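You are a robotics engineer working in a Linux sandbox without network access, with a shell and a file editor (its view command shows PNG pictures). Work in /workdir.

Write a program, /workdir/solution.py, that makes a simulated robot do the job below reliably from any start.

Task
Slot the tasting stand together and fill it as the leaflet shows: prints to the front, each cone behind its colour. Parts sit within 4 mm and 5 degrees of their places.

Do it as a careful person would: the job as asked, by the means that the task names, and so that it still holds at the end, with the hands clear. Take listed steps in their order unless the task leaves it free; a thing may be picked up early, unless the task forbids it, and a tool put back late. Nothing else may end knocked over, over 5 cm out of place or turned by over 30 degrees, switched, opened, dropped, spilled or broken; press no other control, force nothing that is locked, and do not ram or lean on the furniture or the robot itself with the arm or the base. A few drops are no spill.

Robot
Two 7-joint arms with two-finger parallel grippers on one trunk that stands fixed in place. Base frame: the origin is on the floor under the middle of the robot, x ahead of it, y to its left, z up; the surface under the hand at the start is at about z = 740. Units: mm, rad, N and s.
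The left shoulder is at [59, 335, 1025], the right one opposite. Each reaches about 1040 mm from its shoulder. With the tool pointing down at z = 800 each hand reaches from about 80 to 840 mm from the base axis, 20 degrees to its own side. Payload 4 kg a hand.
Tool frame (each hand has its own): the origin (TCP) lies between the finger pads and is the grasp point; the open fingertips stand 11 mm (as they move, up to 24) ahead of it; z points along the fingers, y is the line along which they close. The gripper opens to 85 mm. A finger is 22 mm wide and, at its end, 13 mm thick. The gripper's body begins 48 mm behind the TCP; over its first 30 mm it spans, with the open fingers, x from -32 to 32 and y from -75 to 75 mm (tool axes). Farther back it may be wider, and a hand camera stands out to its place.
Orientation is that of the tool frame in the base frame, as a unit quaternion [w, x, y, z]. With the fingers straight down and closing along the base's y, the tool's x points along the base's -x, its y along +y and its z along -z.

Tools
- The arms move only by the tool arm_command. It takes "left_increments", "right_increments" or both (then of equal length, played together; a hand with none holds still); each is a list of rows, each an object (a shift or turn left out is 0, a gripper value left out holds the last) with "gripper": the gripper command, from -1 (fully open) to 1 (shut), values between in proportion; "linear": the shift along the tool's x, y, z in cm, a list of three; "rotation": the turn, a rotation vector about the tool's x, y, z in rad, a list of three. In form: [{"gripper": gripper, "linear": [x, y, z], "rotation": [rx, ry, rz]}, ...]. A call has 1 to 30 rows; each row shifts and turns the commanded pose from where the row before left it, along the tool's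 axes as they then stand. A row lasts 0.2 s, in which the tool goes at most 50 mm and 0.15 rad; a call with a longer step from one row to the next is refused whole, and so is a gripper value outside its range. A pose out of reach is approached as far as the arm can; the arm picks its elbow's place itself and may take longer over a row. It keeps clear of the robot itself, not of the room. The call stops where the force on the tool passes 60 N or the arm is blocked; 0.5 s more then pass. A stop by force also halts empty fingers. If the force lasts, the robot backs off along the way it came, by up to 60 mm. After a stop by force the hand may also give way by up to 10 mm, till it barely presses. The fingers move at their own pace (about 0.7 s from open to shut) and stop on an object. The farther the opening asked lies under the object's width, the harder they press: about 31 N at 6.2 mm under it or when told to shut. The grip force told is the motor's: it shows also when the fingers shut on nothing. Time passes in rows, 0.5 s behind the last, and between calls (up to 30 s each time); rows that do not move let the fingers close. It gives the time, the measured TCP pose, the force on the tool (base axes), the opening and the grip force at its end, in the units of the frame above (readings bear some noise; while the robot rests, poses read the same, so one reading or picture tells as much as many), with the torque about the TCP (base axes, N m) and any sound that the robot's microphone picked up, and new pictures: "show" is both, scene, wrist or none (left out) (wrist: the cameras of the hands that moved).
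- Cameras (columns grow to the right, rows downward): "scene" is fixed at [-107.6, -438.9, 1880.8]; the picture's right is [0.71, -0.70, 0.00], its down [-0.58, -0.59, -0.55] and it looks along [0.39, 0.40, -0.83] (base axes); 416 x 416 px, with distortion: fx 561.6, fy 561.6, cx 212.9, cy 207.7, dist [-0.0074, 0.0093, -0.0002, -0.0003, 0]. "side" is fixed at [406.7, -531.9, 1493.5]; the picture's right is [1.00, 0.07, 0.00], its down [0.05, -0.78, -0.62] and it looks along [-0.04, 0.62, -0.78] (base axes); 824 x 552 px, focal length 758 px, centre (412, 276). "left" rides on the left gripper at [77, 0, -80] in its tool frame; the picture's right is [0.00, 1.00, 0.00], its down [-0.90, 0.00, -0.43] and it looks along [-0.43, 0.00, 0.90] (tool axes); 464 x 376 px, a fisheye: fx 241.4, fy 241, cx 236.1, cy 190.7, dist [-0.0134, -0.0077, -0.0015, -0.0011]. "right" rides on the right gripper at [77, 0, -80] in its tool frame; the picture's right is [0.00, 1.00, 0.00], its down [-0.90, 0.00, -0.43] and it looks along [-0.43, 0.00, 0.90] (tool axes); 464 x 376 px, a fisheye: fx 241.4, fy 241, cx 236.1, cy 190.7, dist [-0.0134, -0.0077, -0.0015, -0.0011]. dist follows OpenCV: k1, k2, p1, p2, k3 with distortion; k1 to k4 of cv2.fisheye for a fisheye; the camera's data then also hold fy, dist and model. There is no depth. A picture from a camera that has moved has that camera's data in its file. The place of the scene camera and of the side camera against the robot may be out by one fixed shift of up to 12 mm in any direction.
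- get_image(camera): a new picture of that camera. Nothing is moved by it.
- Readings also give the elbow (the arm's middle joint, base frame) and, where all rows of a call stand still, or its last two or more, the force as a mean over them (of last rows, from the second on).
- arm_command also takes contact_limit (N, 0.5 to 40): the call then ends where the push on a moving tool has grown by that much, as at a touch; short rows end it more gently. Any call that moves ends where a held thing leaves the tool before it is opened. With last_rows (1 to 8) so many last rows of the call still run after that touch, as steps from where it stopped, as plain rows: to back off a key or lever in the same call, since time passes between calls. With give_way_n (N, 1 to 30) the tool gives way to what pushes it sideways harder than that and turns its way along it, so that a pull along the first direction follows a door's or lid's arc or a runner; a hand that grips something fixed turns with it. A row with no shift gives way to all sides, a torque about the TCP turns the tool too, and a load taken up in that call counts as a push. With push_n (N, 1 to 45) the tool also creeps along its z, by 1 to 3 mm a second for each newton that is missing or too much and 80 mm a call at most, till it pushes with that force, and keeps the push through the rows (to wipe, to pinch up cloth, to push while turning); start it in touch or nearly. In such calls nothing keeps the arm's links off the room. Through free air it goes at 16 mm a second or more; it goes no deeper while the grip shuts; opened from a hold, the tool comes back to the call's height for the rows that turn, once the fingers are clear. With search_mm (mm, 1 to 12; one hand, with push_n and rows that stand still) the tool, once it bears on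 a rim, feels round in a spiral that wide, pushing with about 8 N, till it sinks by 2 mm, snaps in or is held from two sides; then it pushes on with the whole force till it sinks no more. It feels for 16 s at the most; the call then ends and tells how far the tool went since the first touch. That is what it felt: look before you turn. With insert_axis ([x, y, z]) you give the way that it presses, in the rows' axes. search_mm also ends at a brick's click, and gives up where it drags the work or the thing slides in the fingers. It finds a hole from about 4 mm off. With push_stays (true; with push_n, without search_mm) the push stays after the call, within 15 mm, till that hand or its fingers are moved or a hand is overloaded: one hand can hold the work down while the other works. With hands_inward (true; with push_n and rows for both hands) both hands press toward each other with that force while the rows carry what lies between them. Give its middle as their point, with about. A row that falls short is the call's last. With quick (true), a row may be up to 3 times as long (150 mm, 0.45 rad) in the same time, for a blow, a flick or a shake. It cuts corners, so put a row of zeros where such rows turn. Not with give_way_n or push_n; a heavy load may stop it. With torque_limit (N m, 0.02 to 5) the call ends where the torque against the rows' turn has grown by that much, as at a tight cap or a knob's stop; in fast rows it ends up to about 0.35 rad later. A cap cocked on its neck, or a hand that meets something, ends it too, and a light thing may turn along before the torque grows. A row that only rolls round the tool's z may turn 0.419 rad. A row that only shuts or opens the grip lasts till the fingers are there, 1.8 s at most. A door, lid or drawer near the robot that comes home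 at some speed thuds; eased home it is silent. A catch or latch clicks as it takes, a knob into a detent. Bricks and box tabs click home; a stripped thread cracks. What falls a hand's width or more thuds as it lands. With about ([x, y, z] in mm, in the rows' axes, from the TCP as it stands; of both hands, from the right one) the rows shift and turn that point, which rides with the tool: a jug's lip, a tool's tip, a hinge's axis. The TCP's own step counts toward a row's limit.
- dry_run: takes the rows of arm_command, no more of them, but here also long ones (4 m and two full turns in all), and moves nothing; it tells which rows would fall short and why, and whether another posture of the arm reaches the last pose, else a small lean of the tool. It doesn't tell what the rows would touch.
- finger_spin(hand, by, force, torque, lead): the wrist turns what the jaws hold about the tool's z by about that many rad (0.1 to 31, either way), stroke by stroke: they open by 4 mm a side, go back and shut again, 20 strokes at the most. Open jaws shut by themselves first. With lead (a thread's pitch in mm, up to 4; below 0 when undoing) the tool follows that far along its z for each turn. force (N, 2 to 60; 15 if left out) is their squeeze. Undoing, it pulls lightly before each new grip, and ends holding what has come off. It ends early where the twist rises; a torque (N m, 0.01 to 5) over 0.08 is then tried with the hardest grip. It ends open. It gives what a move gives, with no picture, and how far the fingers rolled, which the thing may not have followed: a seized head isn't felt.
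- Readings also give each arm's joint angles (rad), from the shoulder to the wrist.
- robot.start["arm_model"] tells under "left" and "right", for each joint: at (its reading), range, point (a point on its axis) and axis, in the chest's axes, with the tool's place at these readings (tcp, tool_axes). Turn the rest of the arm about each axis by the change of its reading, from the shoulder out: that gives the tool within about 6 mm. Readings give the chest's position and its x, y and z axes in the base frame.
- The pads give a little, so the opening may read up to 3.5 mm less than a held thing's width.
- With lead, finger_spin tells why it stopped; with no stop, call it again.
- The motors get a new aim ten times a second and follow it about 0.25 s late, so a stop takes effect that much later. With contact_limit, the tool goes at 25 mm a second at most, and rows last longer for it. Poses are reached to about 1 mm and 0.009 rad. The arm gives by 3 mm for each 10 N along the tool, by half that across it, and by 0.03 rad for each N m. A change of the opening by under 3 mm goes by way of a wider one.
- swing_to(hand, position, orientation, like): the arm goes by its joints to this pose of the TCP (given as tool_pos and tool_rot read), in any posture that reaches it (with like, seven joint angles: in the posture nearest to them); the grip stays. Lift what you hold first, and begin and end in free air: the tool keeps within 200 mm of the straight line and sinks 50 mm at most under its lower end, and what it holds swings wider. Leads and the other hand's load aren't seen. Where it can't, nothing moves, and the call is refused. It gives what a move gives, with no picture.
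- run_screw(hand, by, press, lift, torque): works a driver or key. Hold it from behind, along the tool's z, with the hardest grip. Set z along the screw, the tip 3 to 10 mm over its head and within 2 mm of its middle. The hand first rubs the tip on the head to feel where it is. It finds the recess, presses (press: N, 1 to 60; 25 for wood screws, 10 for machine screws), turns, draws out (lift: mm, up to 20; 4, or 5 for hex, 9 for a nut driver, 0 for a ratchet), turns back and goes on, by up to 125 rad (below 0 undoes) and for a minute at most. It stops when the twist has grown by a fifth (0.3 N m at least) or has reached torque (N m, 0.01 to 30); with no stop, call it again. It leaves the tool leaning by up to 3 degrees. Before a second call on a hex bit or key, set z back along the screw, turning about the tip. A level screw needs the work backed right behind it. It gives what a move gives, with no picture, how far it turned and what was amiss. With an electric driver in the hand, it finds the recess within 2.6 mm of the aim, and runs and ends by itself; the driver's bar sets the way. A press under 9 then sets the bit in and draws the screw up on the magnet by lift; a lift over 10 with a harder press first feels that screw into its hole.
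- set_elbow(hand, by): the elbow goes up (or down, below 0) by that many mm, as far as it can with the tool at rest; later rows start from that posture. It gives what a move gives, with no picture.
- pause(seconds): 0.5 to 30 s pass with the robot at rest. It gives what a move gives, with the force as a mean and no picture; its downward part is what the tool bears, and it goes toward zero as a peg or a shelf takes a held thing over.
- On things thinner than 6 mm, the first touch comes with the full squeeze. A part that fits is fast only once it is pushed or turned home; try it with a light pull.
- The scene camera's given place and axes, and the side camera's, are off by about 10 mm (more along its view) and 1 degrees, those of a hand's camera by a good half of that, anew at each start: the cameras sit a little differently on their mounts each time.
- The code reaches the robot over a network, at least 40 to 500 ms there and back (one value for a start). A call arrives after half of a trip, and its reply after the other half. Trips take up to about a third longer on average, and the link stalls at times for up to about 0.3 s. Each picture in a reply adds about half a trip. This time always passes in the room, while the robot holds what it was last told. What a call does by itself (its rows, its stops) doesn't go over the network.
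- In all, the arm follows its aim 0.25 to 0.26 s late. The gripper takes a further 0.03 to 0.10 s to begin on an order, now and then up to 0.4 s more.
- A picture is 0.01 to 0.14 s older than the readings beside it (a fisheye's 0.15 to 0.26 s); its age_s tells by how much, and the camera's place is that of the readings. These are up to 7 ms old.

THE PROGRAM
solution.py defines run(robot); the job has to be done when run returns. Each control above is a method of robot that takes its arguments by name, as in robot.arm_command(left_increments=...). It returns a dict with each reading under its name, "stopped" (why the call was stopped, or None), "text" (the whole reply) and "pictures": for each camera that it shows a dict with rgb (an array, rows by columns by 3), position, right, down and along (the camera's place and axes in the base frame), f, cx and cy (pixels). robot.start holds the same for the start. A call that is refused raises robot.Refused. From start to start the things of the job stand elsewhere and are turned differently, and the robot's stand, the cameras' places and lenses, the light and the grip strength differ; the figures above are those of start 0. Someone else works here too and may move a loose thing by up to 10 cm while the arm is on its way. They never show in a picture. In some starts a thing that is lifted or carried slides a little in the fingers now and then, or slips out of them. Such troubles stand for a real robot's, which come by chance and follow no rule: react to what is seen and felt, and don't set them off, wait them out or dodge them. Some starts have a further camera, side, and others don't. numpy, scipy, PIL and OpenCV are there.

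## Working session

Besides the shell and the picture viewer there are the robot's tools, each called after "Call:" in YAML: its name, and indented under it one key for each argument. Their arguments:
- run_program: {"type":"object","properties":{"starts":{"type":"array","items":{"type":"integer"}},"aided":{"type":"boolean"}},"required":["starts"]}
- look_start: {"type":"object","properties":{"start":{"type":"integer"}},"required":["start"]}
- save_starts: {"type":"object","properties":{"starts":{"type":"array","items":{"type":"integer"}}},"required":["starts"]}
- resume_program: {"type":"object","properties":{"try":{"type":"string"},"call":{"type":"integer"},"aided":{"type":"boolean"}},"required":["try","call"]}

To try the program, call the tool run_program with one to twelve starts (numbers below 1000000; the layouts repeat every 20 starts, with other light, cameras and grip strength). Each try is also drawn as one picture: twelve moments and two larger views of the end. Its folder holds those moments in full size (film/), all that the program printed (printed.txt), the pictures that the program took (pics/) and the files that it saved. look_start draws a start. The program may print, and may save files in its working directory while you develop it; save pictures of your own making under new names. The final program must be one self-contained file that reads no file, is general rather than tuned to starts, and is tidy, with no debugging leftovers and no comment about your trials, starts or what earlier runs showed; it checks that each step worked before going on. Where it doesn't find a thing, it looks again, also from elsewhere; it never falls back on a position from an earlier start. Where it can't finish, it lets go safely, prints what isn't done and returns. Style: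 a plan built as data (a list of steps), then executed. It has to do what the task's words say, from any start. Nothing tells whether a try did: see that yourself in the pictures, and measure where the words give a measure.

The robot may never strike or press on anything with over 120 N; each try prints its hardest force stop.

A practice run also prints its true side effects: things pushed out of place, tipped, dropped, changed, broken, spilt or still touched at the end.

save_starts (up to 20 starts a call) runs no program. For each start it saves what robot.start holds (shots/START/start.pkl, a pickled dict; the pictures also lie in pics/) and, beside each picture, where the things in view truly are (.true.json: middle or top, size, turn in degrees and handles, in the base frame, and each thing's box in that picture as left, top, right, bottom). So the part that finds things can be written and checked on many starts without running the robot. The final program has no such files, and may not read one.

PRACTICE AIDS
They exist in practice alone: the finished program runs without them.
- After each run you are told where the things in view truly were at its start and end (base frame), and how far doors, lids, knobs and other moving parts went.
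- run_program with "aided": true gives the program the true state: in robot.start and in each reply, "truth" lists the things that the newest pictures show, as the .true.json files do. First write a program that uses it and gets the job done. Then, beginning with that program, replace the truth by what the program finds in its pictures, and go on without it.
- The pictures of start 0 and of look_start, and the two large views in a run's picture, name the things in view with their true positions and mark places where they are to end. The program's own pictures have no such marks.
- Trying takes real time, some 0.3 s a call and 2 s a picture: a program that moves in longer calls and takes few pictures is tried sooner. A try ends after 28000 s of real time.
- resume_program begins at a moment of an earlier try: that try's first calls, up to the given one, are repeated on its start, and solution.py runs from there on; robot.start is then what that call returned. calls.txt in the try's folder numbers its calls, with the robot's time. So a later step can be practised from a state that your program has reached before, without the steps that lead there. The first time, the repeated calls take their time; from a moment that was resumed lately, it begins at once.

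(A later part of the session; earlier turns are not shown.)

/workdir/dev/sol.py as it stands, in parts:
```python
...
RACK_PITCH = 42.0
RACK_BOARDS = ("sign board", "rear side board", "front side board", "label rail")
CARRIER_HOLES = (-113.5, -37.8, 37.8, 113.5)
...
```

```bash
cd /workdir/runs; for d in 039_start1077 039_start1047 039_start1109 039_start18; do echo == $d; grep -E "^JAM|TROUBLE|^STEP" $d/log.txt | sed -E 's/ +/ /g; s/\[ /[/g; s/label rail/R/; s/sign board/S/; s/^JAM //' | cut -c1-150 | head -75; done
```

```text
== 039_start1077
STEP front side board
STEP rear side board
STEP R
R offset (2, 0, 0) short 14.0 [-0.38 1.32] [-0.2 1.6 1.1]
stuck [1.2 1. 14.8 -0. -2.8 0.1] ['0.81 [-0.9 0.3 0.3 0.9 0.7 0.2]', '0.82 [0.5 0. -0.5 0.3 0.1 -0.1]']
remedy search_mm short 0.6 [0.6 0. 0.1]
after [0.7 -0.4 1.3 0.7 -0. 0. ] ['0.81 [0.2 -0.3 -0.8 -0.4 -0.1 0.2]', '0.86 [0.9 -1.3 -0.3 -0.7 0.1 -0. ]']
R offset (0, 1.3, 0) short 17.9 [0.43 0.57] [-0.4 0.3 -0.6]
stuck [1.1 0.5 18.4 0.2 -0.1 -0.2] ['0.80 [-0.4 0.4 0. 1. 0.6 0.3]', '0.85 [0.4 0. 0. 0.3 -0.2 0.1]']
remedy give_way_n short 1.1 [-0.4 0.4 11.2]
after [1.6 0.6 1.6 0.1 -0.1 -0.1] ['0.88 [0.5 0.4 -0.1 1.6 0.3 0.3]', '0.85 [1.3 -0.2 -0.2 0.5 0.1 -0.1]']
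R offset (0, 0, 0.6) short 12.9 [-0.1 0.61] [0. 1.3 1.3]
stuck [1.5 0.7 13.4 0.1 -2.9 0.2] ['0.87 [-0.1 0.3 -0.2 1.3 0.6 0.5]', '0.78 [0.5 -0.1 0.7 -0.2 0.2 -0.2]']
remedy search_mm short 1.2 [0.6 0. 0.1]
after [0.4 0.2 1.6 0.6 -0.2 0.1] ['0.86 [0.2 0.4 -0.1 0.3 0.1 0.1]', '0.86 [1.3 -0.2 0.2 -0.6 -0.1 -0.2]']
R offset (-2, -1, 0) short 1.0 [-1. -0.71] [0.1 -1.2 11.1]
R offset (1.5, 0, -0.6) short 1.2 [1.72 0.5 ] [-0.9 0.9 6.6]
R offset (3, 0, 0) short 10.8 [3.74 0.26] [-0.7 -0.2 2. ]
stuck [1.2 0.2 10.8 0.3 4.7 0.1] ['0.87 [-0.5 0.3 0.1 0.1 0.6 0. ]', '0.87 [1. 0.5 -0.2 2. 0.1 -0.3]']
remedy give_way_n short 0.9 [-0.1 1.1 12.2]
after [1.8 0.4 1.3 0.1 -0. -0. ] ['0.86 [-0.1 0.3 -0.1 1.8 0.6 0.1]', '0.89 [0.9 0.2 -0.3 1.6 0.1 -0.3]']
R offset (0, -2, 0) short 1.3 [1.13 -0.54] [0.2 2.7 11.3]
R offset (-1.5, 0.7, 0.4) short 1.1 [-0.15 0.44] [-3.9 0.6 12.2]
STEP cone shelf
STEP S
S offset (2, 0, 0) short 0.8 [1.01 0.33] [-0.2 1.8 9.8]
S offset (0, 1.3, 0) short 0.8 [0.92 1.44] [-0.6 1.3 8.1]
S offset (0, 0, 0.6) short 0.6 [0.85 0.1 ] [-0.4 1.7 8.1]
S offset (-2, -1, 0) short 0.8 [-0.88 -0.3 ] [1. 0. 7.1]
S offset (1.5, 0, -0.6) short 0.8 [1.06 0.57] [0.4 1.7 7.6]
S offset (3, 0, 0) short 0.7 [1.8 0.15] [0.5 3. 7.4]
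S offset (0, -2, 0) short 15.3 [2.79 -2. ] [0.3 -1.6 -1.4]
stuck [-2.2 -2.4 16.5 0.3 1.9 0.3] ['0.87 [0. 0.4 0.3 -0.7 -0.2 0.2]', '0.76 [-0.4 0. 1. -1.2 -0.6 -0. ]']
remedy search_mm short 0.5 [-0.5 0. 0.1]
after [-1. -2.5 1. -1.9 -0.1 -0.8] ['0.84 [-0.4 1.9 0.7 1. -0.3 -0.3]', '0.77 [-2.2 1.9 0.2 0.8 -0.3 -0.6]']
S offset (-1.5, 0.7, 0.4) short 15.8 [-0.86 -0.57] [0.2 -0.6 -0.7]
stuck [-0.6 -0.6 15.6 -0.2 -0.1 0.3] ['0.65 [1.5 -0.8 8.4 -1.8 0.5 0.1]', '0.50 [0. -2.1 0.3 1.1 0.8 0.9]']
remedy give_way_n short 8.3 [1.2 -2.3 2. ]
after [-0.7 -0.1 8.6 -0.5 0.8 0.2] ['0.53 [-1.9 1.7 9. -0.7 1.3 -0. ]', '0.78 [0.4 -0. 1.8 0.3 0.8 0.2]']
remedy search_mm short 2.5 [0.2 0.1 3.6]
after [-0.8 -0.2 2.8 -2.8 1. 0.8] ['0.41 [-1.5 0.1 6.3 0.2 -1. -0. ]', '0.77 [0.1 1.2 1.7 1.5 1.2 0.3]']
S offset (-3, 0, 0) short 21.1 [-3.15 0.6 ] [0.2 -1.5 0. ]
stuck [-5.3 1. 21.1 0.2 0.8 -0.6] ['0.41 [-1.3 0.6 7.5 -0.3 -0.5 -0. ]', '0.47 [0.2 1.5 9.9 -1.8 0.8 0.1]']
remedy search_mm short 13.3 [0.2 0.3 -0.3]
after [-4.2 -2. 13.9 -1.8 -0.5 0.7] ['0.40 [-2.4 0.1 6.2 -1.6 -1.6 -0.1]', '0.43 [0.1 1.1 9.4 -0.8 0.4 0.2]']
remedy give_way_n short 7.6 [2.1 -1.6 8.7]
after [-4.8 -0.2 7.1 -2.3 1.1 1.5] ['0.42 [-1. 1.9 1.7 -1.4 -1.2 -0.3]', '0.55 [-1.3 -0.5 10.2 -1.7 3.2 0.2]']
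S offset (0, 0, -1.0) short 17.9 [1.04 1.6 ] [0. 0.8 0.3]
stuck [0.6 1.4 18.2 0.5 -0.1 -1. ] ['0.44 [-0.9 0.6 7.9 -0.1 1.3 -0.2]', '0.72 [0.6 0. -0.1 -0.2 -0.1 -0. ]']
remedy give_way_n short 5.9 [2.1 -1.9 10.4]
after [-1.5 4.7 6.1 0.9 2.6 -1.3] ['0.37 [-0.2 -0.2 7.6 0.4 1.3 -0.2]', '0.75 [1. 0.3 1.2 -0.8 0.3 -0.1]']
remedy search_mm short 4.4 [-0.4 0.3 6.4]
after [-2.4 2.1 4.8 -1.1 1.9 -0.9] ['0.42 [-0.8 -0.1 7.1 0.6 0.9 -0.1]', '0.77 [0. 1.9 1.5 -0.4 0.8 0.2]']
S offset (1, 1, 0) short 25.4 [3.1 1.63] [1. -2. 2.6]
S offset (-2, 0, 0.6) short 26.9 [-1.88 0.55] [1.5 -2.4 0.2]
S offset (2, -1.5, 0) short 21.7 [2.43 -1.71] [-0.3 0.5 -0.5]
stuck [1.1 -1.5 21.9 -0.2 0.4 0.1] ['0.47 [-1.1 1.4 8. -0.5 0.7 -0.1]', '0.73 [0.6 0.1 -0.2 0.3 -0.1 0.1]']
remedy search_mm short 6.5 [0.2 0.1 0.3]
after [-1.8 3.7 7.1 -0.1 2.7 -0.4] ['0.41 [-0.7 -0.2 7.3 0.7 0.6 -0.1]', '0.67 [0.5 0.2 0.9 -1. 1.5 0.2]']
remedy give_way_n short 5.7 [-0.4 0.6 11.6]
after [0.2 3.4 5.5 -0.6 2.2 -0.5] ['0.46 [0.1 -0.2 7.6 0.2 -0.2 0.1]', '0.81 [0.8 0.4 1.4 0.1 0.9 0.2]']
S offset (-1, -1, -0.5) short 25.9 [2.73 -0.32] [2.5 -1.8 1. ]
TROUBLE Trouble("the S doesn't sit right")
S offset (2, 0, 0) short 26.9 [3.65 -0.26] [-0.2 0.7 -0.7]
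S offset (0, 1.3, 0) short 15.2 [0.08 2.79] [0.2 0. -0.9]
stuck [-0.8 1.7 15.7 0.5 0.1 0.2] ['0.49 [1. -0.2 8. 0.2 1.1 -0.4]', '0.52 [2.8 1.2 9.2 -0.8 0.1 0.2]']
remedy give_way_n short 14.9 [1.4 0.2 10. ]
after [-1.4 3.7 14.6 0.9 0.1 0.1] ['0.52 [2.3 0.3 8.7 0.1 1.8 -0.4]', '0.57 [3. 0.6 9.8 -1.2 0.8 0.3]']
remedy search_mm short 14.2 [-0.3 0.3 5.6]
after [-1.5 3.1 14.7 0.4 0.3 1.4] ['0.62 [3.2 0.3 9.5 -0.2 -1.5 -0. ]', '0.52 [2.7 1.3 11.5 -0.2 2.3 -0.1]']
S offset (0, 0, 0.6) short 14.8 [-0.23 0.47] [-1.5 -0.6 -0.9]
stuck [-0.4 0.3 14.7 -0.3 -0. 0.6] ['0.54 [0.3 -0.5 10.4 0.3 -0.7 0.3]', '0.52 [0.6 -2.7 10.1 -0.5 1.4 0.2]']
remedy search_mm short 13.6 [1.5 0.2 4.3]
after [-0.2 -0.2 14.3 -0. 0.1 0.3] ['0.58 [0.3 0.4 10.3 0.7 -0.3 -0.2]', '0.58 [0.9 -2.5 9.4 -0.8 1.1 0.2]']
remedy give_way_n short 14.3 [0.8 0.3 8.2]
== 039_start1047
STEP front side board
STEP rear side board
STEP R
R offset (2, 0, 0) short 0.6 [1.63 -0.24] [-0.7 1.6 9.6]
R offset (0, 1.3, 0) short 17.6 [0.03 1.39] [-1.2 0.1 0.2]
stuck [-0.2 1.3 17.7 -0.1 0.3 -0.2] ['0.63 [-0.5 -0.6 0.2 -0.2 1. -0. ]', '0.81 [-0. 0.2 0.6 0. 0.6 -0. ]']
remedy search_mm short 0.7 [0.3 1.3 6.7]
after [1.7 2.3 0.7 0.2 -0.2 -0.1] ['0.65 [0.6 -1.2 -0.3 0.1 0.8 0.2]', '0.82 [2.1 0.5 0. 1. 0.3 0.5]']
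R offset (0, 0, 0.6) short 12.1 [-0.39 0.61] [-0.3 0.5 0.3]
stuck [1.5 0.6 13.2 0.2 -2.6 0.2] ['0.67 [-0.1 -0.4 1.2 0.9 -0.5 0.2]', '0.83 [0.6 0.1 0.5 0.5 0.3 0.1]']
remedy give_way_n short 0.7 [-0.5 0.6 9.5]
after [0.6 0.1 0.4 0.4 -0.2 0.4] ['0.69 [-0.3 -0.2 -0.2 0. 0.4 -0.2]', '0.84 [0.9 0.2 0.3 0.3 0.1 -0. ]']
R offset (-2, -1, 0) short 0.7 [-0.55 -0.77] [1.4 -0.4 8.4]
R offset (1.5, 0, -0.6) short 4.7 [1.26 -0.14] [-0.5 0.6 1.5]
R offset (3, 0, 0) short 18.6 [3.15 0.72] [-0.7 0.9 0.3]
stuck [3.7 0.6 18.7 -0.1 -0.3 0.1] ['0.62 [-0.6 -0.3 -0.1 2. 0.6 -0.1]', '0.81 [-0.5 0.5 0.3 2.4 0.5 -0.1]']
remedy search_mm short 11.7 [0.5 1.5 1.2]
after [0.5 0.3 11.7 0.5 -3.3 -0.1] ['0.69 [0.4 -0.3 0.8 -0.1 -0.1 -0.2]', '0.82 [-0.5 -0.1 0.3 -0.5 0.4 0. ]']
remedy give_way_n short 0.4 [-0.7 0.2 12.2]
after [0.9 0.7 0.6 0.6 -0.2 -0. ] ['0.74 [-0.1 -0.5 -0.6 0. 0.6 -0.2]', '0.86 [0.4 0. 0.2 0.4 0.3 -0.1]']
R offset (0, -2, 0) short 0.6 [1.55 -0.95] [2. 0.9 6.6]
R offset (-1.5, 0.7, 0.4) short 0.5 [0.77 0.08] [-3.7 2.1 9.3]
STEP cone shelf
STEP S
S offset (2, 0, 0) short 0.5 [1.44 0.36] [0. 2.1 7.3]
S offset (0, 1.3, 0) short 0.2 [0.02 1.33] [-0.3 0.2 7.5]
S offset (0, 0, 0.6) short 0.8 [-0.13 0.26] [-1.5 0.5 7.1]
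S offset (-2, -1, 0) short 17.4 [-3.03 -1.53] [0.8 -1.2 -2.7]
stuck [-3. -1.6 17.8 -0.2 -0.1 -0.2] ['0.57 [0.4 1.2 9.1 -2. -0.4 0.1]', '0.78 [-0.8 1.7 1. -0.3 -0.8 0.2]']
remedy give_way_n short 0.0 [1.6 -0.3 7.9]
after [-2.3 -0.4 -0.2 0.1 -0.3 -0.4] ['0.81 [-0.8 1.8 0.1 -0.4 -0.2 0. ]', '0.54 [-0.5 1.2 -0.2 -0.6 0.2 0.4]']
S offset (1.5, 0, -0.6) short 17.1 [1.41 0.5 ] [1.4 0.5 -1.7]
stuck [1. 0.7 16.6 0. 0.3 -0.4] ['0.82 [0. -0.8 0.7 0.1 -0.4 -0.3]', '0.46 [0.1 -0.7 8. 0.5 0.2 -0.5]']
remedy search_mm short 8.9 [0.5 0.7 -1.9]
after [0.6 -0.2 9.2 -1.8 -3.2 -0.5] ['0.85 [0.1 -0.8 0.8 -0.1 -0.4 -0.4]', '0.45 [-0.9 -0.4 9.5 -0.2 0.4 -0. ]']
remedy give_way_n short 8.3 [0.2 2.5 9.3]
after [0.5 0.5 8.1 -1.9 -3.5 -0.1] ['0.77 [0.2 -0.9 0.8 -0.3 -0.5 -0.3]', '0.44 [-0.9 0.2 9.3 0.5 1.4 0.2]']
S offset (3, 0, 0) short 15.6 [3.53 -0.54] [0. 1. -1.2]
stuck [2.4 -0.8 16.2 -0.2 0.3 -0. ] ['0.53 [0.7 -0.9 8.8 -1.6 1. 0.2]', '0.46 [-1.1 -2.2 9.2 0.8 0.2 -0.3]']
remedy give_way_n short 14.9 [-0.5 0.3 8.4]
after [3.6 -0.3 15. -0.1 -0.2 0. ] ['0.55 [0.6 -0.7 8.4 -1.1 1.4 0.1]', '0.43 [-1.1 -2.1 0.1 0.5 0.5 0.5]']
remedy search_mm short 14.7 [-1. -1. 5.3]
after [2.7 -1.5 14.8 -0.4 -0.2 0.8] ['0.54 [0.2 0.6 8.6 -0.7 0.8 0.1]', '0.44 [-1.4 -3.4 8.9 0.4 1. 0.5]']
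S offset (0, -2, 0) short 17.7 [1.22 -1.94] [0.1 -0.4 0.8]
stuck [1. -1.9 15.2 0.2 -0.2 -0.2] ['0.54 [1. -0.3 9. -1.1 0.5 0.3]', '0.56 [-2.4 -2.6 0.7 1.1 0. 0.6]']
remedy search_mm short 15.0 [0. 0.8 6.1]
after [1.8 -3.2 15.1 0.3 -0.2 0.4] ['0.61 [-2.3 0.9 8.4 -1.6 1. -0.2]', '0.52 [-3.2 -1.9 9.4 0.2 0.2 -0.3]']
remedy give_way_n short 14.5 [0.5 0.3 10.2]
after [1.9 -1.9 14.8 0.4 -0.2 0.3] ['0.60 [-2. 1.2 7.5 -1.9 1.9 0. ]', '0.49 [-2. -2.3 1.8 0.9 0.7 -0.5]']
S offset (-1.5, 0.7, 0.4) short 23.0 [-0.35 0.37] [-0.8 -1. 0.4]
stuck [-1.3 0.6 22.6 -0.3 0.2 0.2] ['0.41 [-0. 0.2 7.6 1.2 1.2 0. ]', '0.70 [0.1 -0.5 4.1 -1. 3.2 -0.1]']
remedy give_way_n short 22.1 [-1.6 -2. 11.5]
after [-0.7 1.4 22. -0.4 0.2 -0.2] ['0.41 [-0.3 -0.7 6.3 0.7 1. 0.1]', '0.75 [0.4 -0.4 2.7 -0.7 2.5 0.2]']
remedy search_mm short 15.3 [0.1 -1.6 1.9]
after [-1. 3.2 16.2 0.3 3.4 0.7] ['0.37 [-0.4 -0. 6.6 1.3 0.6 0.2]', '0.69 [0.9 0.1 4.6 0.3 2.4 0.1]']
S offset (-3, 0, 0) short 14.4 [1.2 -0.43] [-0.4 -1.3 -0.8]
stuck [-2.6 -0.3 14.8 0.4 1.5 -0.2] ['0.88 [-0. 0.4 0.4 -1.5 -0.3 0. ]', '0.71 [-0.2 -0.2 0.2 -1.5 0.1 -0. ]']
remedy search_mm short -0.1 [0.1 -0.1 1.4]
after [1.1 0. 0.2 -0.2 -0.2 -0.4] ['0.86 [0.1 0.5 0.2 1.4 -0.5 -0.1]', '0.77 [-0.5 0.5 0.3 1.7 -0.1 0.1]']
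S offset (0, 0, -1.0) short 0.4 [0.87 0.79] [1.4 2. 6.9]
S offset (1, 1, 0) short 0.4 [1.18 0.73] [-1.6 1.1 7.4]
S offset (-2, 0, 0.6) short 14.7 [0.4 0.31] [0.3 -1.4 -0.5]
stuck [-3.2 0.4 14.6 0.2 1.3 0.1] ['0.91 [-0.6 0.6 0.6 -1.2 -0.2 0.3]', '0.73 [0.9 -0.5 -0.3 -1.7 0.1 0.3]']
remedy give_way_n short 0.1 [0.5 0.8 10.9]
after [-0.7 0.6 -0.1 -0. -0.2 -0.1] ['0.84 [-0.5 0.5 0.6 0.2 -0.3 0. ]', '0.76 [0.1 0.5 0.6 0.1 0.2 0.5]']
S offset (2, -1.5, 0) short 10.8 [3.47 -0.39] [1.1 -1.3 -1.3]
stuck [-1.4 -0.2 12.1 0.4 2.5 -0.3] ['0.87 [0.2 0.4 0.8 0. -0.4 0.5]', '0.67 [1.3 -0.5 0.4 -0.3 -0.7 0.3]']
remedy search_mm short 0.8 [0.4 0.2 1.1]
after [0.9 0. 0.2 -0.6 -0.3 -0.3] ['0.89 [0. 0.2 0.7 1.6 -0.5 0.1]', '0.77 [-0.7 0.6 1. 1.4 0.1 0.4]']
S offset (-1, -1, -0.5) short 0.4 [1.15 0.02] [1.7 0.4 4.5]
STEP inspect
== 039_start1109
STEP front side board
STEP rear side board
STEP R
R offset (2, 0, 0) short 3.5 [2.92 -0.69] [-0.2 0.6 -1.1]
R offset (0, 1.3, 0) short 1.2 [0.85 -0.29] [-0.8 1.3 11. ]
R offset (0, 0, 0.6) short 1.4 [1.13 -0.85] [-1.3 3.7 10.3]
R offset (-2, -1, 0) short 1.4 [-0.13 -1.12] [0.7 3.4 10.3]
R offset (1.5, 0, -0.6) short 4.0 [1.74 -0.84] [1.3 0.3 1.3]
R offset (3, 0, 0) short 13.5 [3.45 -0.78] [-1.1 0.9 0.5]
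stuck [3.5 -0.7 14.5 0.5 -1. 0.1] ['0.82 [-0.3 0.6 -0.4 2.5 0. 0. ]', '0.91 [-0.5 -3.3 14.3 -0.5 0.4 0.4]']
remedy search_mm short 8.7 [0.1 0. 1. ]
after [2.1 -0.6 8.9 1.4 -3.7 0.2] ['0.79 [0.2 -1. -0.4 -1.1 -0. 0.4]', '0.52 [0.4 -2.1 10.9 -0.9 0.5 0.4]']
remedy give_way_n short 8.7 [-1. 1. 10.3]
after [2.3 -1.5 8.6 1.4 -3.7 -0.1] ['0.84 [-0. -0.7 -0.9 -0.5 0.2 0.4]', '0.61 [-0.4 -2.8 11. -0.5 0.9 -0.1]']
R offset (0, -2, 0) short 25.3 [0.84 -2.72] [0.7 0.1 1.3]
R offset (-1.5, 0.7, 0.4) short 1.5 [0.3 -0.44] [-0.5 0.5 9. ]
STEP cone shelf
STEP S
S offset (2, 0, 0) short 0.5 [1.84 -0.05] [-0.5 1.3 8. ]
S offset (0, 1.3, 0) short 0.1 [0.27 0.94] [-0.7 1.5 8.4]
S offset (0, 0, 0.6) short 0.3 [0.55 0.43] [-0.3 2.5 6.5]
S offset (-2, -1, 0) short 16.4 [-2.32 -2.06] [-0.7 0.8 -1.1]
stuck [-2.1 -2.2 15.9 -0.4 0.5 0.1] ['0.41 [-2.6 2.7 9. -0.8 -0.2 -0.3]', '0.46 [2. 2.3 7.4 1.5 -0.1 -0.1]']
remedy give_way_n short 14.9 [0.6 1.3 8.8]
after [-1.1 -2.1 15.1 -0.3 0.1 0.2] ['0.48 [-2.4 2.3 8.5 -1.8 1.7 -0.4]', '0.45 [1.2 1.2 9.2 1.6 -0.3 0.1]']
remedy search_mm short 3.2 [-0.3 0.1 -1.2]
after [1.3 -4.4 2.8 -4. -0.2 0.1] ['0.39 [-1.1 1. -0.4 -1.4 -0.3 -0.1]', '0.47 [-2.7 0.3 7.2 0.3 -1.6 0. ]']
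S offset (1.5, 0, -0.6) short 23.3 [2.5 -1. ] [0.5 -0.7 1. ]
stuck [2.3 -0.6 23.6 0.1 0.2 -0.7] ['0.40 [-0.1 0.4 9.4 0.3 1. -0.2]', '0.51 [-0.3 -2.4 9.2 -0.6 2.3 0.5]']
remedy search_mm short 19.0 [-0.5 1.4 3.1]
after [2.6 1.6 19.4 -0.1 -2. -1.6] ['0.43 [-0.8 0.5 8.7 1. 1.5 -0.2]', '0.55 [-0.6 -2.5 9.8 -0.3 2.1 0.3]']
remedy give_way_n short 18.0 [-1.7 2.1 10. ]
after [2.4 1.7 18.4 -0.1 -2.4 -1.6] ['0.47 [-0.1 -0.2 8.4 0. 0.8 -0. ]', '0.50 [-0.4 -2.3 9.8 -0.7 1.8 0.3]']
S offset (3, 0, 0) short 43.4 [3.64 0.35] [0.6 0.1 1.4]
S offset (0, -2, 0) short 23.9 [-0.76 -1.81] [0.3 -0.2 -0.4]
stuck [-0.6 -1.9 24. 0.1 0.1 -0.1] ['0.41 [-0.4 0.8 0.8 0.9 1.2 0.1]', '0.56 [0.4 -1.2 9.7 -0.6 2.2 0.5]']
remedy give_way_n short 23.8 [0.6 1.4 10.3]
after [0. -1.9 23.7 0.1 0.2 -0.2] ['0.42 [0.6 1. 8.7 -0.4 1.8 -0.1]', '0.55 [0.5 -1.1 9.4 -0.4 2.1 0.6]']
remedy search_mm short 23.4 [1.1 0.4 6.3]
after [-0.4 -1.9 23.7 -0. -0.1 -0.8] ['0.40 [0.3 1. 8.1 0.2 2.1 -0.1]', '0.54 [0.4 -0. 2. 0. 1.4 -0.1]']
S offset (-1.5, 0.7, 0.4) short 24.1 [-1.06 0.48] [0. 0.5 0.6]
S offset (-3, 0, 0) short 24.6 [-2.11 -0.12] [0.4 0.3 -0.7]
S offset (0, 0, -1.0) short 25.2 [1.71 -1.07] [-0.4 1. 0.1]
S offset (1, 1, 0) short 26.4 [1.33 0.41] [-0.5 0.1 -0.5]
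S offset (-2, 0, 0.6) short 27.5 [-1.58 -1.23] [-0.6 -0.5 -0.5]
S offset (2, -1.5, 0) short 36.8 [2.18 -2.2 ] [-1.9 -0.2 0.6]
S offset (-1, -1, -0.5) short 32.1 [-1.4 -2.65] [-2.7 0.6 0.5]
TROUBLE Trouble("the S doesn't go in")
S offset (2, 0, 0) short 35.9 [2.26 -0.21] [-0.8 0.5 1.4]
S offset (0, 1.3, 0) short 36.1 [0.8 1.51] [-1.1 0.5 1. ]
S offset (0, 0, 0.6) short 35.5 [1.39 0.19] [-0.4 -0.6 1. ]
S offset (-2, -1, 0) short 32.1 [-2.05 -0.97] [-1.1 0.5 -0.2]
S offset (1.5, 0, -0.6) short 34.1 [1.92 -0.23] [-1.9 0.5 0. ]
S offset (3, 0, 0) short 35.3 [3.02 0.27] [-1.2 0.2 0.5]
S offset (0, -2, 0) short 20.3 [0.17 -2.65] [-0.1 0.5 0.2]
stuck [-1. -2.3 20.6 0.3 0.2 -0.1] ['0.85 [-0.5 -0.3 0.6 -0.9 0. 0.1]', '0.72 [-0. 0.9 -0.9 -0.1 -0.4 -0.2]']
remedy search_mm short 12.7 [-1.9 0.3 1.3]
after [0.4 -1.3 13.1 1.1 -3.5 -0.9] ['0.83 [-1.3 -0.4 0.8 -0.7 -0.2 -0.2]', '0.79 [0.8 -0.4 -0.1 -0.9 -0.2 -0.2]']
remedy give_way_n short 12.1 [-2.3 0.6 10.2]
after [0.5 -1.1 11.7 1. -4.3 -0.8] ['0.86 [-1.1 -0.4 0.6 -0.7 -0.3 -0.3]', '0.69 [0.8 -0.5 0.1 -1.2 -0.3 -0.2]']
S offset (-1.5, 0.7, 0.4) short -0.2 [0.04 0.87] [1. 1.3 5.8]
S offset (-3, 0, 0) short -0.4 [-1.41 0.05] [2.5 1. 7.3]
S offset (0, 0, -1.0) short 18.1 [3.57 -1.43] [-0.3 -0.7 -1.4]
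stuck [0.5 -1. 18.1 -0.2 1.2 -1. ] ['0.75 [2.7 -1.8 0.9 -0.7 -0. -0.7]', '0.50 [-2.5 -2.4 9.5 -0.7 1.4 -0. ]']
remedy give_way_n short 14.6 [1.9 1.3 9.3]
after [1. 0.8 14.9 -0.4 3. -0. ] ['0.58 [1.8 -2.1 0.7 -0.2 0.6 -0.5]', '0.42 [-1.3 -0.6 2. -0.3 0.3 0. ]']
remedy search_mm short 14.2 [1.7 -1.3 3.7]
after [-0.5 -0.3 14.2 -1. 3.3 1.5] ['0.76 [-0.7 -0.4 -0.4 0.3 -0.2 0.2]', '0.44 [-1.2 -0.9 1. -0.1 1.6 0. ]']
S offset (1, 1, 0) short 14.1 [2.12 0.45] [-0.4 0.6 0.1]
stuck [2. 0.3 13.8 0.2 -0.7 0.2] ['0.75 [-0.3 -0.7 0.6 0.5 0. -0.2]', '0.42 [-1.2 -1.2 10. 0. 0.7 -0.6]']
remedy search_mm short 7.6 [-0.2 1.5 -2. ]
after [0.6 -0. 7.9 -0.2 -3.6 -0. ] ['0.80 [0. -1.1 0.8 -0.9 -0.3 -0.3]', '0.47 [-1.4 -1.2 9.2 -0.5 1. -0.5]']
remedy give_way_n short 7.3 [-2.8 0.4 8.4]
after [1. 0.9 7.3 0.1 -3.5 0.3] ['0.76 [0.4 -1. 0.6 -0.9 -0.4 -0.3]', '0.44 [-0.7 -0.2 8.8 -0.4 0.4 -0.1]']
S offset (-2, 0, 0.6) short 20.6 [-1.42 -2.04] [0.6 -0.9 0.6]
== 039_start18
STEP front side board
STEP rear side board
STEP R
R offset (2, 0, 0) short 0.0 [0.58 0.02] [0.2 0.1 7.3]
R offset (0, 1.3, 0) short 11.1 [-0.4 1.42] [0.5 -1.3 -1.2]
stuck [0.4 1. 11.8 -0.3 -2.7 -0.1] ['0.91 [0. -0. 0.5 0.2 0.6 -0. ]', '0.92 [0.1 -0.1 3. 0.6 1. 0.4]']
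remedy search_mm short -0.2 [-0.7 0. 7.1]
after [-0.2 0.9 0.5 0. 0. -0.3] ['0.80 [1.4 -0.3 0.8 -0.8 -0.4 0. ]', '0.90 [1.3 -0.3 0.2 -0.9 -0.5 0.2]']
R offset (0, 0, 0.6) short 8.9 [-0.34 -1.36] [0.3 1.5 -0.2]
stuck [-1.8 -0.2 11.2 0.1 2.4 0.6] ['0.81 [0.6 0.4 1.1 -0.7 0.8 -0. ]', '0.88 [-3.2 1.2 13. 0.4 0.4 -0.9]']
remedy give_way_n short 8.8 [0.9 1.2 8.8]
after [-0.9 -2.7 8.2 0.2 3.4 1.2] ['0.84 [1.8 2.1 3.5 -0.5 0.7 -0.1]', '0.97 [-3.4 1.5 14.8 1.1 -2.1 -0.3]']
remedy search_mm short 7.0 [-0.9 1.3 7. ]
after [-0. -3. 7.8 0.5 3.7 2.1] ['0.85 [1.5 1.9 0.2 2.8 -0.4 0. ]', '0.35 [-0.9 0.5 1.3 -1.2 -0.3 0.3]']
R offset (-2, -1, 0) short -5.7 [-2.76 -0.81] [0.3 0.4 1.7]
R offset (1.5, 0, -0.6) short -3.9 [0.43 1.09] [-1.1 -2.7 2.5]
R offset (3, 0, 0) short -3.3 [0.57 0.42] [0. -1.8 2.5]
R offset (0, -2, 0) short -4.7 [-1.43 -2.15] [0.7 -1.1 -0.7]
R offset (-1.5, 0.7, 0.4) short -5.2 [-2.17 0.97] [-0.4 0.5 -0.5]
TROUBLE Trouble("the R doesn't sit right")
R offset (2, 0, 0) short -5.3 [2.37 0.14] [0.2 -0.4 -0.5]
R offset (0, 1.3, 0) short -5.2 [-0.14 1.1 ] [0.2 -0.7 -0.7]
R offset (0, 0, 0.6) short -4.0 [-0.22 1.34] [-0.8 0. -0.8]
R offset (-2, -1, 0) short -4.5 [-1.56 -1.67] [0.1 -0.3 -1. ]
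R offset (1.5, 0, -0.6) short -5.0 [2.26 -0.07] [0.5 -0.3 -0.4]
R offset (3, 0, 0) short -4.9 [3.29 -0.15] [0.3 0.5 -0.5]
R offset (0, -2, 0) short -4.7 [0.18 -2.06] [-0.4 0.5 0. ]
R offset (-1.5, 0.7, 0.4) short -4.9 [-0.92 0.32] [-0.1 -0.7 -1.5]
STEP cone shelf
TROUBLE Trouble("the cone shelf doesn't sit right")
TROUBLE Trouble('no hand can take the cone shelf to its place')
TROUBLE Trouble('no hand can take the cone shelf to its place')
TROUBLE Trouble('no hand can take the cone shelf to its place')
TROUBLE Trouble('no hand can take the cone shelf to its place')
TROUBLE Trouble('no hand can take the cone shelf to its place')
TROUBLE Trouble('no hand can take the cone shelf to its place')
TROUBLE Trouble('no hand can take the cone shelf to its place')
TROUBLE Trouble('no hand can take the cone shelf to its place')
```

```bash
cd /workdir/runs; grep -H "END real" 038*/log.txt 039*/log.txt 030*/log.txt; cat ../dev/hook_drop.py ../dev/hook_sign.py; sed -n 1,74p ../dev/p1_math.py | grep -n "def \|import"; for d in 02[2-7]_start* 038_start*; do awk '/^STEP/{s=$2" "$3} /   short/{ if($2>2.5 && s!~/label|sign/) print s, $2}' $d/log.txt; done | sort | awk '{k=$1" "$2; a[k]=a[k]" "$3} END{for(k in a) print k, a[k]}'
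```

```text
038_start1008/log.txt:END real 1555s cpu 162s
038_start1042/log.txt:END real 1482s cpu 156s
038_start1047/log.txt:END real 1663s cpu 179s
038_start1059/log.txt:END real 1317s cpu 134s
038_start1077/log.txt:END real 4255s cpu 1227s
038_start1087/log.txt:END real 1401s cpu 150s
038_start1109/log.txt:END real 1474s cpu 163s
038_start1124/log.txt:END real 1613s cpu 196s
038_start1127/log.txt:END real 1574s cpu 189s
038_start72/log.txt:END real 1450s cpu 155s
039_start1047/log.txt:END real 1904s cpu 195s
039_start1077/log.txt:END real 3275s cpu 409s
039_start1109/log.txt:END real 2782s cpu 299s
039_start18/log.txt:END real 2580s cpu 801s
030_start60/log.txt:END real 1372s cpu 318s
030_start61/log.txt:END real 1052s cpu 125s
030_start62/log.txt:END real 1255s cpu 319s
030_start64/log.txt:END real 1134s cpu 154s
030_start65/log.txt:END real 1074s cpu 133s
030_start72/log.txt:END real 632s cpu 70s

# ==== practice only: let a carried part fall, as a stand-in for a slip
import random as _random
_RNG = _random.Random()
_DROPS = {}
_command = Cell.command
def _command2(self, arm, rows, **options):
    if arm.load and _DROPS.get(arm.load.name) and not options and len(rows) > 6 and 'linear' in rows[0]:
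        want, pose = _DROPS[arm.load.name], arm.tool
        for k, row in enumerate(rows):
            if 'linear' in row: pose = pose @ from_twist(np.r_[np.array(row['linear']) * 10, row['rotation']])
            if np.linalg.norm((pose @ inverse(arm.grip) - arm.source)[:3, 3]) > want or k == len(rows) - 3:
                break
        del _DROPS[arm.load.name]
        dbg('DROP', arm.load.name, want, (pose @ inverse(arm.grip) - arm.source)[:3, 3])
        rows = [dict(r) for r in rows[:min(k + 2, 28)]]
        rows[min(k, len(rows) - 1)]['gripper'] = gripper_value(arm.kind.width + 14)
        rows += [{}, {'gripper': 1}]
        _command(self, arm, rows); raise Blocked('no drop')
    return _command(self, arm, rows, **options)
Cell.command = _command2

_make_plan = make_plan
def make_plan(cell, colours):
    plan = _make_plan(cell, colours); _RNG.seed(repr(cell.robot.start['right_tool_pos']) + 'sign')
    _DROPS['sign board'] = _RNG.uniform(80, 200)
    dbg('DROPS', _DROPS)
    return plan[:5]
ATTEMPTS = 5
def inspect(cell, plan): pass
1:import math
2:from contextlib import suppress
3:from dataclasses import dataclass, field, replace
4:from functools import cache, cached_property
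5:from itertools import islice, permutations, product
7:import cv2
8:import numpy as np
9:from scipy import ndimage
10:from scipy.spatial.transform import Rotation
15:def frame(position=(0, 0, 0), rotation=None):
23:def shift(x=0.0, y=0.0, z=0.0):
27:def rotation_matrix(vector):
31:def rotation_vector(matrix):
35:def turn(x=0.0, y=0.0, z=0.0):
40:def inverse(pose):
44:def carry(pose, points):
48:def from_twist(twist):
52:def to_twist(pose):
56:def heading(pose):
60:def wrap(degrees):
64:def gap(first, second):
70:def unit(vectors):
front side  10.4 11.8 11.9 12.1 12.5 12.7 12.7 12.7 13.0 13.3 13.5 13.8 14.2 14.4 14.4 14.5 14.5
rear side  12.5 12.9 13.2 13.2 13.3 13.3 13.5 13.8 14.0 14.2 14.6 15.2
toothpick pot  11.5 11.7 12.0 12.1 12.1 12.3 12.3 12.3 12.4 12.8 12.9 12.9 13.1 13.2 13.3 13.3 13.9 14.0 14.2 15.3 2.6 3.0 3.1 3.1 3.2 3.4 3.6
cone shelf  8.0 8.6 9.1awk: fatal: cannot open file `023_start48/log.txt' for reading: No such file or directory
awk: fatal: cannot open file `024_start48/log.txt' for reading: No such file or directory
```

```bash
cd /workdir/dev; sed -n '/^def look_over/,/^def find_stray/p' p5_survey.py | head -90; cat ed.py
```

```text
def look_over(cell, point, yaw=0.0):
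    """A view from high above a point of the table, with the free hand that gets there best."""
    point = np.array([point[0], point[1], TABLE])
    for arm in sorted(cell.arms, key=lambda arm: -arm.side * point[1]):
        if not arm.load:
            cell.open_safely(arm, FULL_OPENING)
            towards = unit((arm.points[1] - point) * (1, 1, 0))
            poses = [shift(*(closer * towards)) @ cell.aim(arm, point, distance, yaw + extra, -10)
                     for closer in (0, 60, 120, 180) for distance in (400, 350) for extra in (0, 30, -30)]
            if cell.go_to_any(arm, poses, (cell.other(arm), arm)):
                return [cell.look(arm)]
    return []


def look_at(cell, point, bearing, distance=260.0):
    """A slanting view of a point by a free hand, along a bearing (degrees) or close to it."""
    for arm in sorted(cell.arms, key=lambda arm: -arm.side * point[1]):
        if not arm.load:
            cell.open_safely(arm, FULL_OPENING)
            poses = [cell.aim(arm, point, distance + further, bearing + extra + flip, lean)
                     for extra in (0, 25, -25, 50, -50) for further in (0, 50)
                     for flip, lean in ((0, 20), (0, 8), (180, -58))]
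            if cell.go_to_any(arm, poses, (cell.other(arm), arm)):
                return [cell.look(arm)]
    return []


def look_around(cell, thing, bearing=55):
    """Two slanting views of a thing, one from either side."""
    point = np.array([*thing.pose[:2, 3], max(thing.pose[2, 3], TABLE + 50)])
    return look_at(cell, point, bearing, 300) + look_at(cell, point, -bearing, 300)


def overview(cell):
    """A view of the table from high above with each hand."""
    for arm in cell.arms:
        cell.set_opening(arm, FULL_OPENING)
    views = []
    for arm in sorted(cell.arms, key=lambda arm: arm.side * arm.tool[1, 3]):
        poses = [pointing((400, arm.side * y, 1080), yaw, -10) for y in (190, 250) for yaw in (0, 20, -20)]
        cell.go_to_any(arm, poses, (arm,))
        views.append(cell.look(arm))
    return views


def find_plinth(cell, views, area):
    """The plinth, turned the way that its slots and pocket bear out best, and what stands on it."""
    known = cell.things.get("plinth")
    others = cell.screens(known, *(cell.things[name] for name in cell.placed))
    score, pose = search(views, PLINTH_MARKS, area, range(0, 180, 4), others)
    if score < 0.25:
        return []
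    ways = [Thing("plinth", PLINTH, pose @ turn(z=angle)) for angle in (0, 180)]
    support = {way: overall(fit(way, views, others, ON_TABLE, (10, 6, 4, 2))) for way in ways}
    plinth = min(ways, key=lambda way: gap(way.pose, known.pose)[1]) if cell.placed else max(ways, key=support.get)
    if cell.calibrated and support[plinth] < 0.3:
        return []
    return [plinth] + [cell.things[name].moved(plinth.pose @ inverse(known.pose)) for name in cell.placed]


def far_edge(plinth):
    return plinth.pose[0, 3] + plinth.boxes().extents[0, 0]


def find_leaflet(cell, views, area):
    score, pose = search(views, LEAFLET_MARKS, area, range(-98, -81, 4), cell.screens())
    return [Thing("leaflet", LEAFLET, pose)] if score > 0.4 else []


def find_rack(cell, views, area):
    """The rack and the boards still in it, from the sign at its back."""
    waiting = [name for name in RACK_BOARDS if name not in cell.homes]
    marks = SIGN_MARKS if "rear side board" in waiting else SIGN_MARKS[:-1]
    score, pose = search(views, marks, area, range(-180, 180, 4))
    if score < 0.55:
        return []
    sign = Thing("sign board", SIGN, pose @ shift(z=THICK))
    rack = RACK.boxes.at(pose @ shift(y=-1.5 * RACK_PITCH))
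    if overall(fit(sign, views, rack, freedom(8, 8, 1, 0.5, 0.3, 4))) < 0.3:
        return []
    found = sign.pose @ shift(0, -1.5 * RACK_PITCH, -THICK)
    if "rack" in cell.things:
        before = cell.things["rack"].pose
        found = min((found, sign.pose @ turn(z=180) @ shift(0, -1.5 * RACK_PITCH, -THICK)),
                    key=lambda way: gap(way, before)[1])
        return [cell.things[name].moved(found @ inverse(before)) for name in waiting + ["rack"]]
    shapes = (SIGN, SIDE, SIDE, make_rail(CONE_COLOURS))
    return [Thing("rack", RACK, found)] + [Thing(name, shape, sign.pose @ shift(y=-row * RACK_PITCH))
                                           for row, (name, shape) in enumerate(zip(RACK_BOARDS, shapes))]

def sub(f,a,b):
    s=open(f).read(); assert s.count(a)==1,(f,a,s.count(a)); open(f,'w').write(s.replace(a,b))
def rep(f,a,b,new):
    """replace from a up to (not including) b"""
    s=open(f).read(); assert s.count(a)==1,(f,a,s.count(a)); i=s.index(a); j=s.index(b,i+len(a)) if b else len(s); open(f,'w').write(s[:i]+new+s[j:])
```

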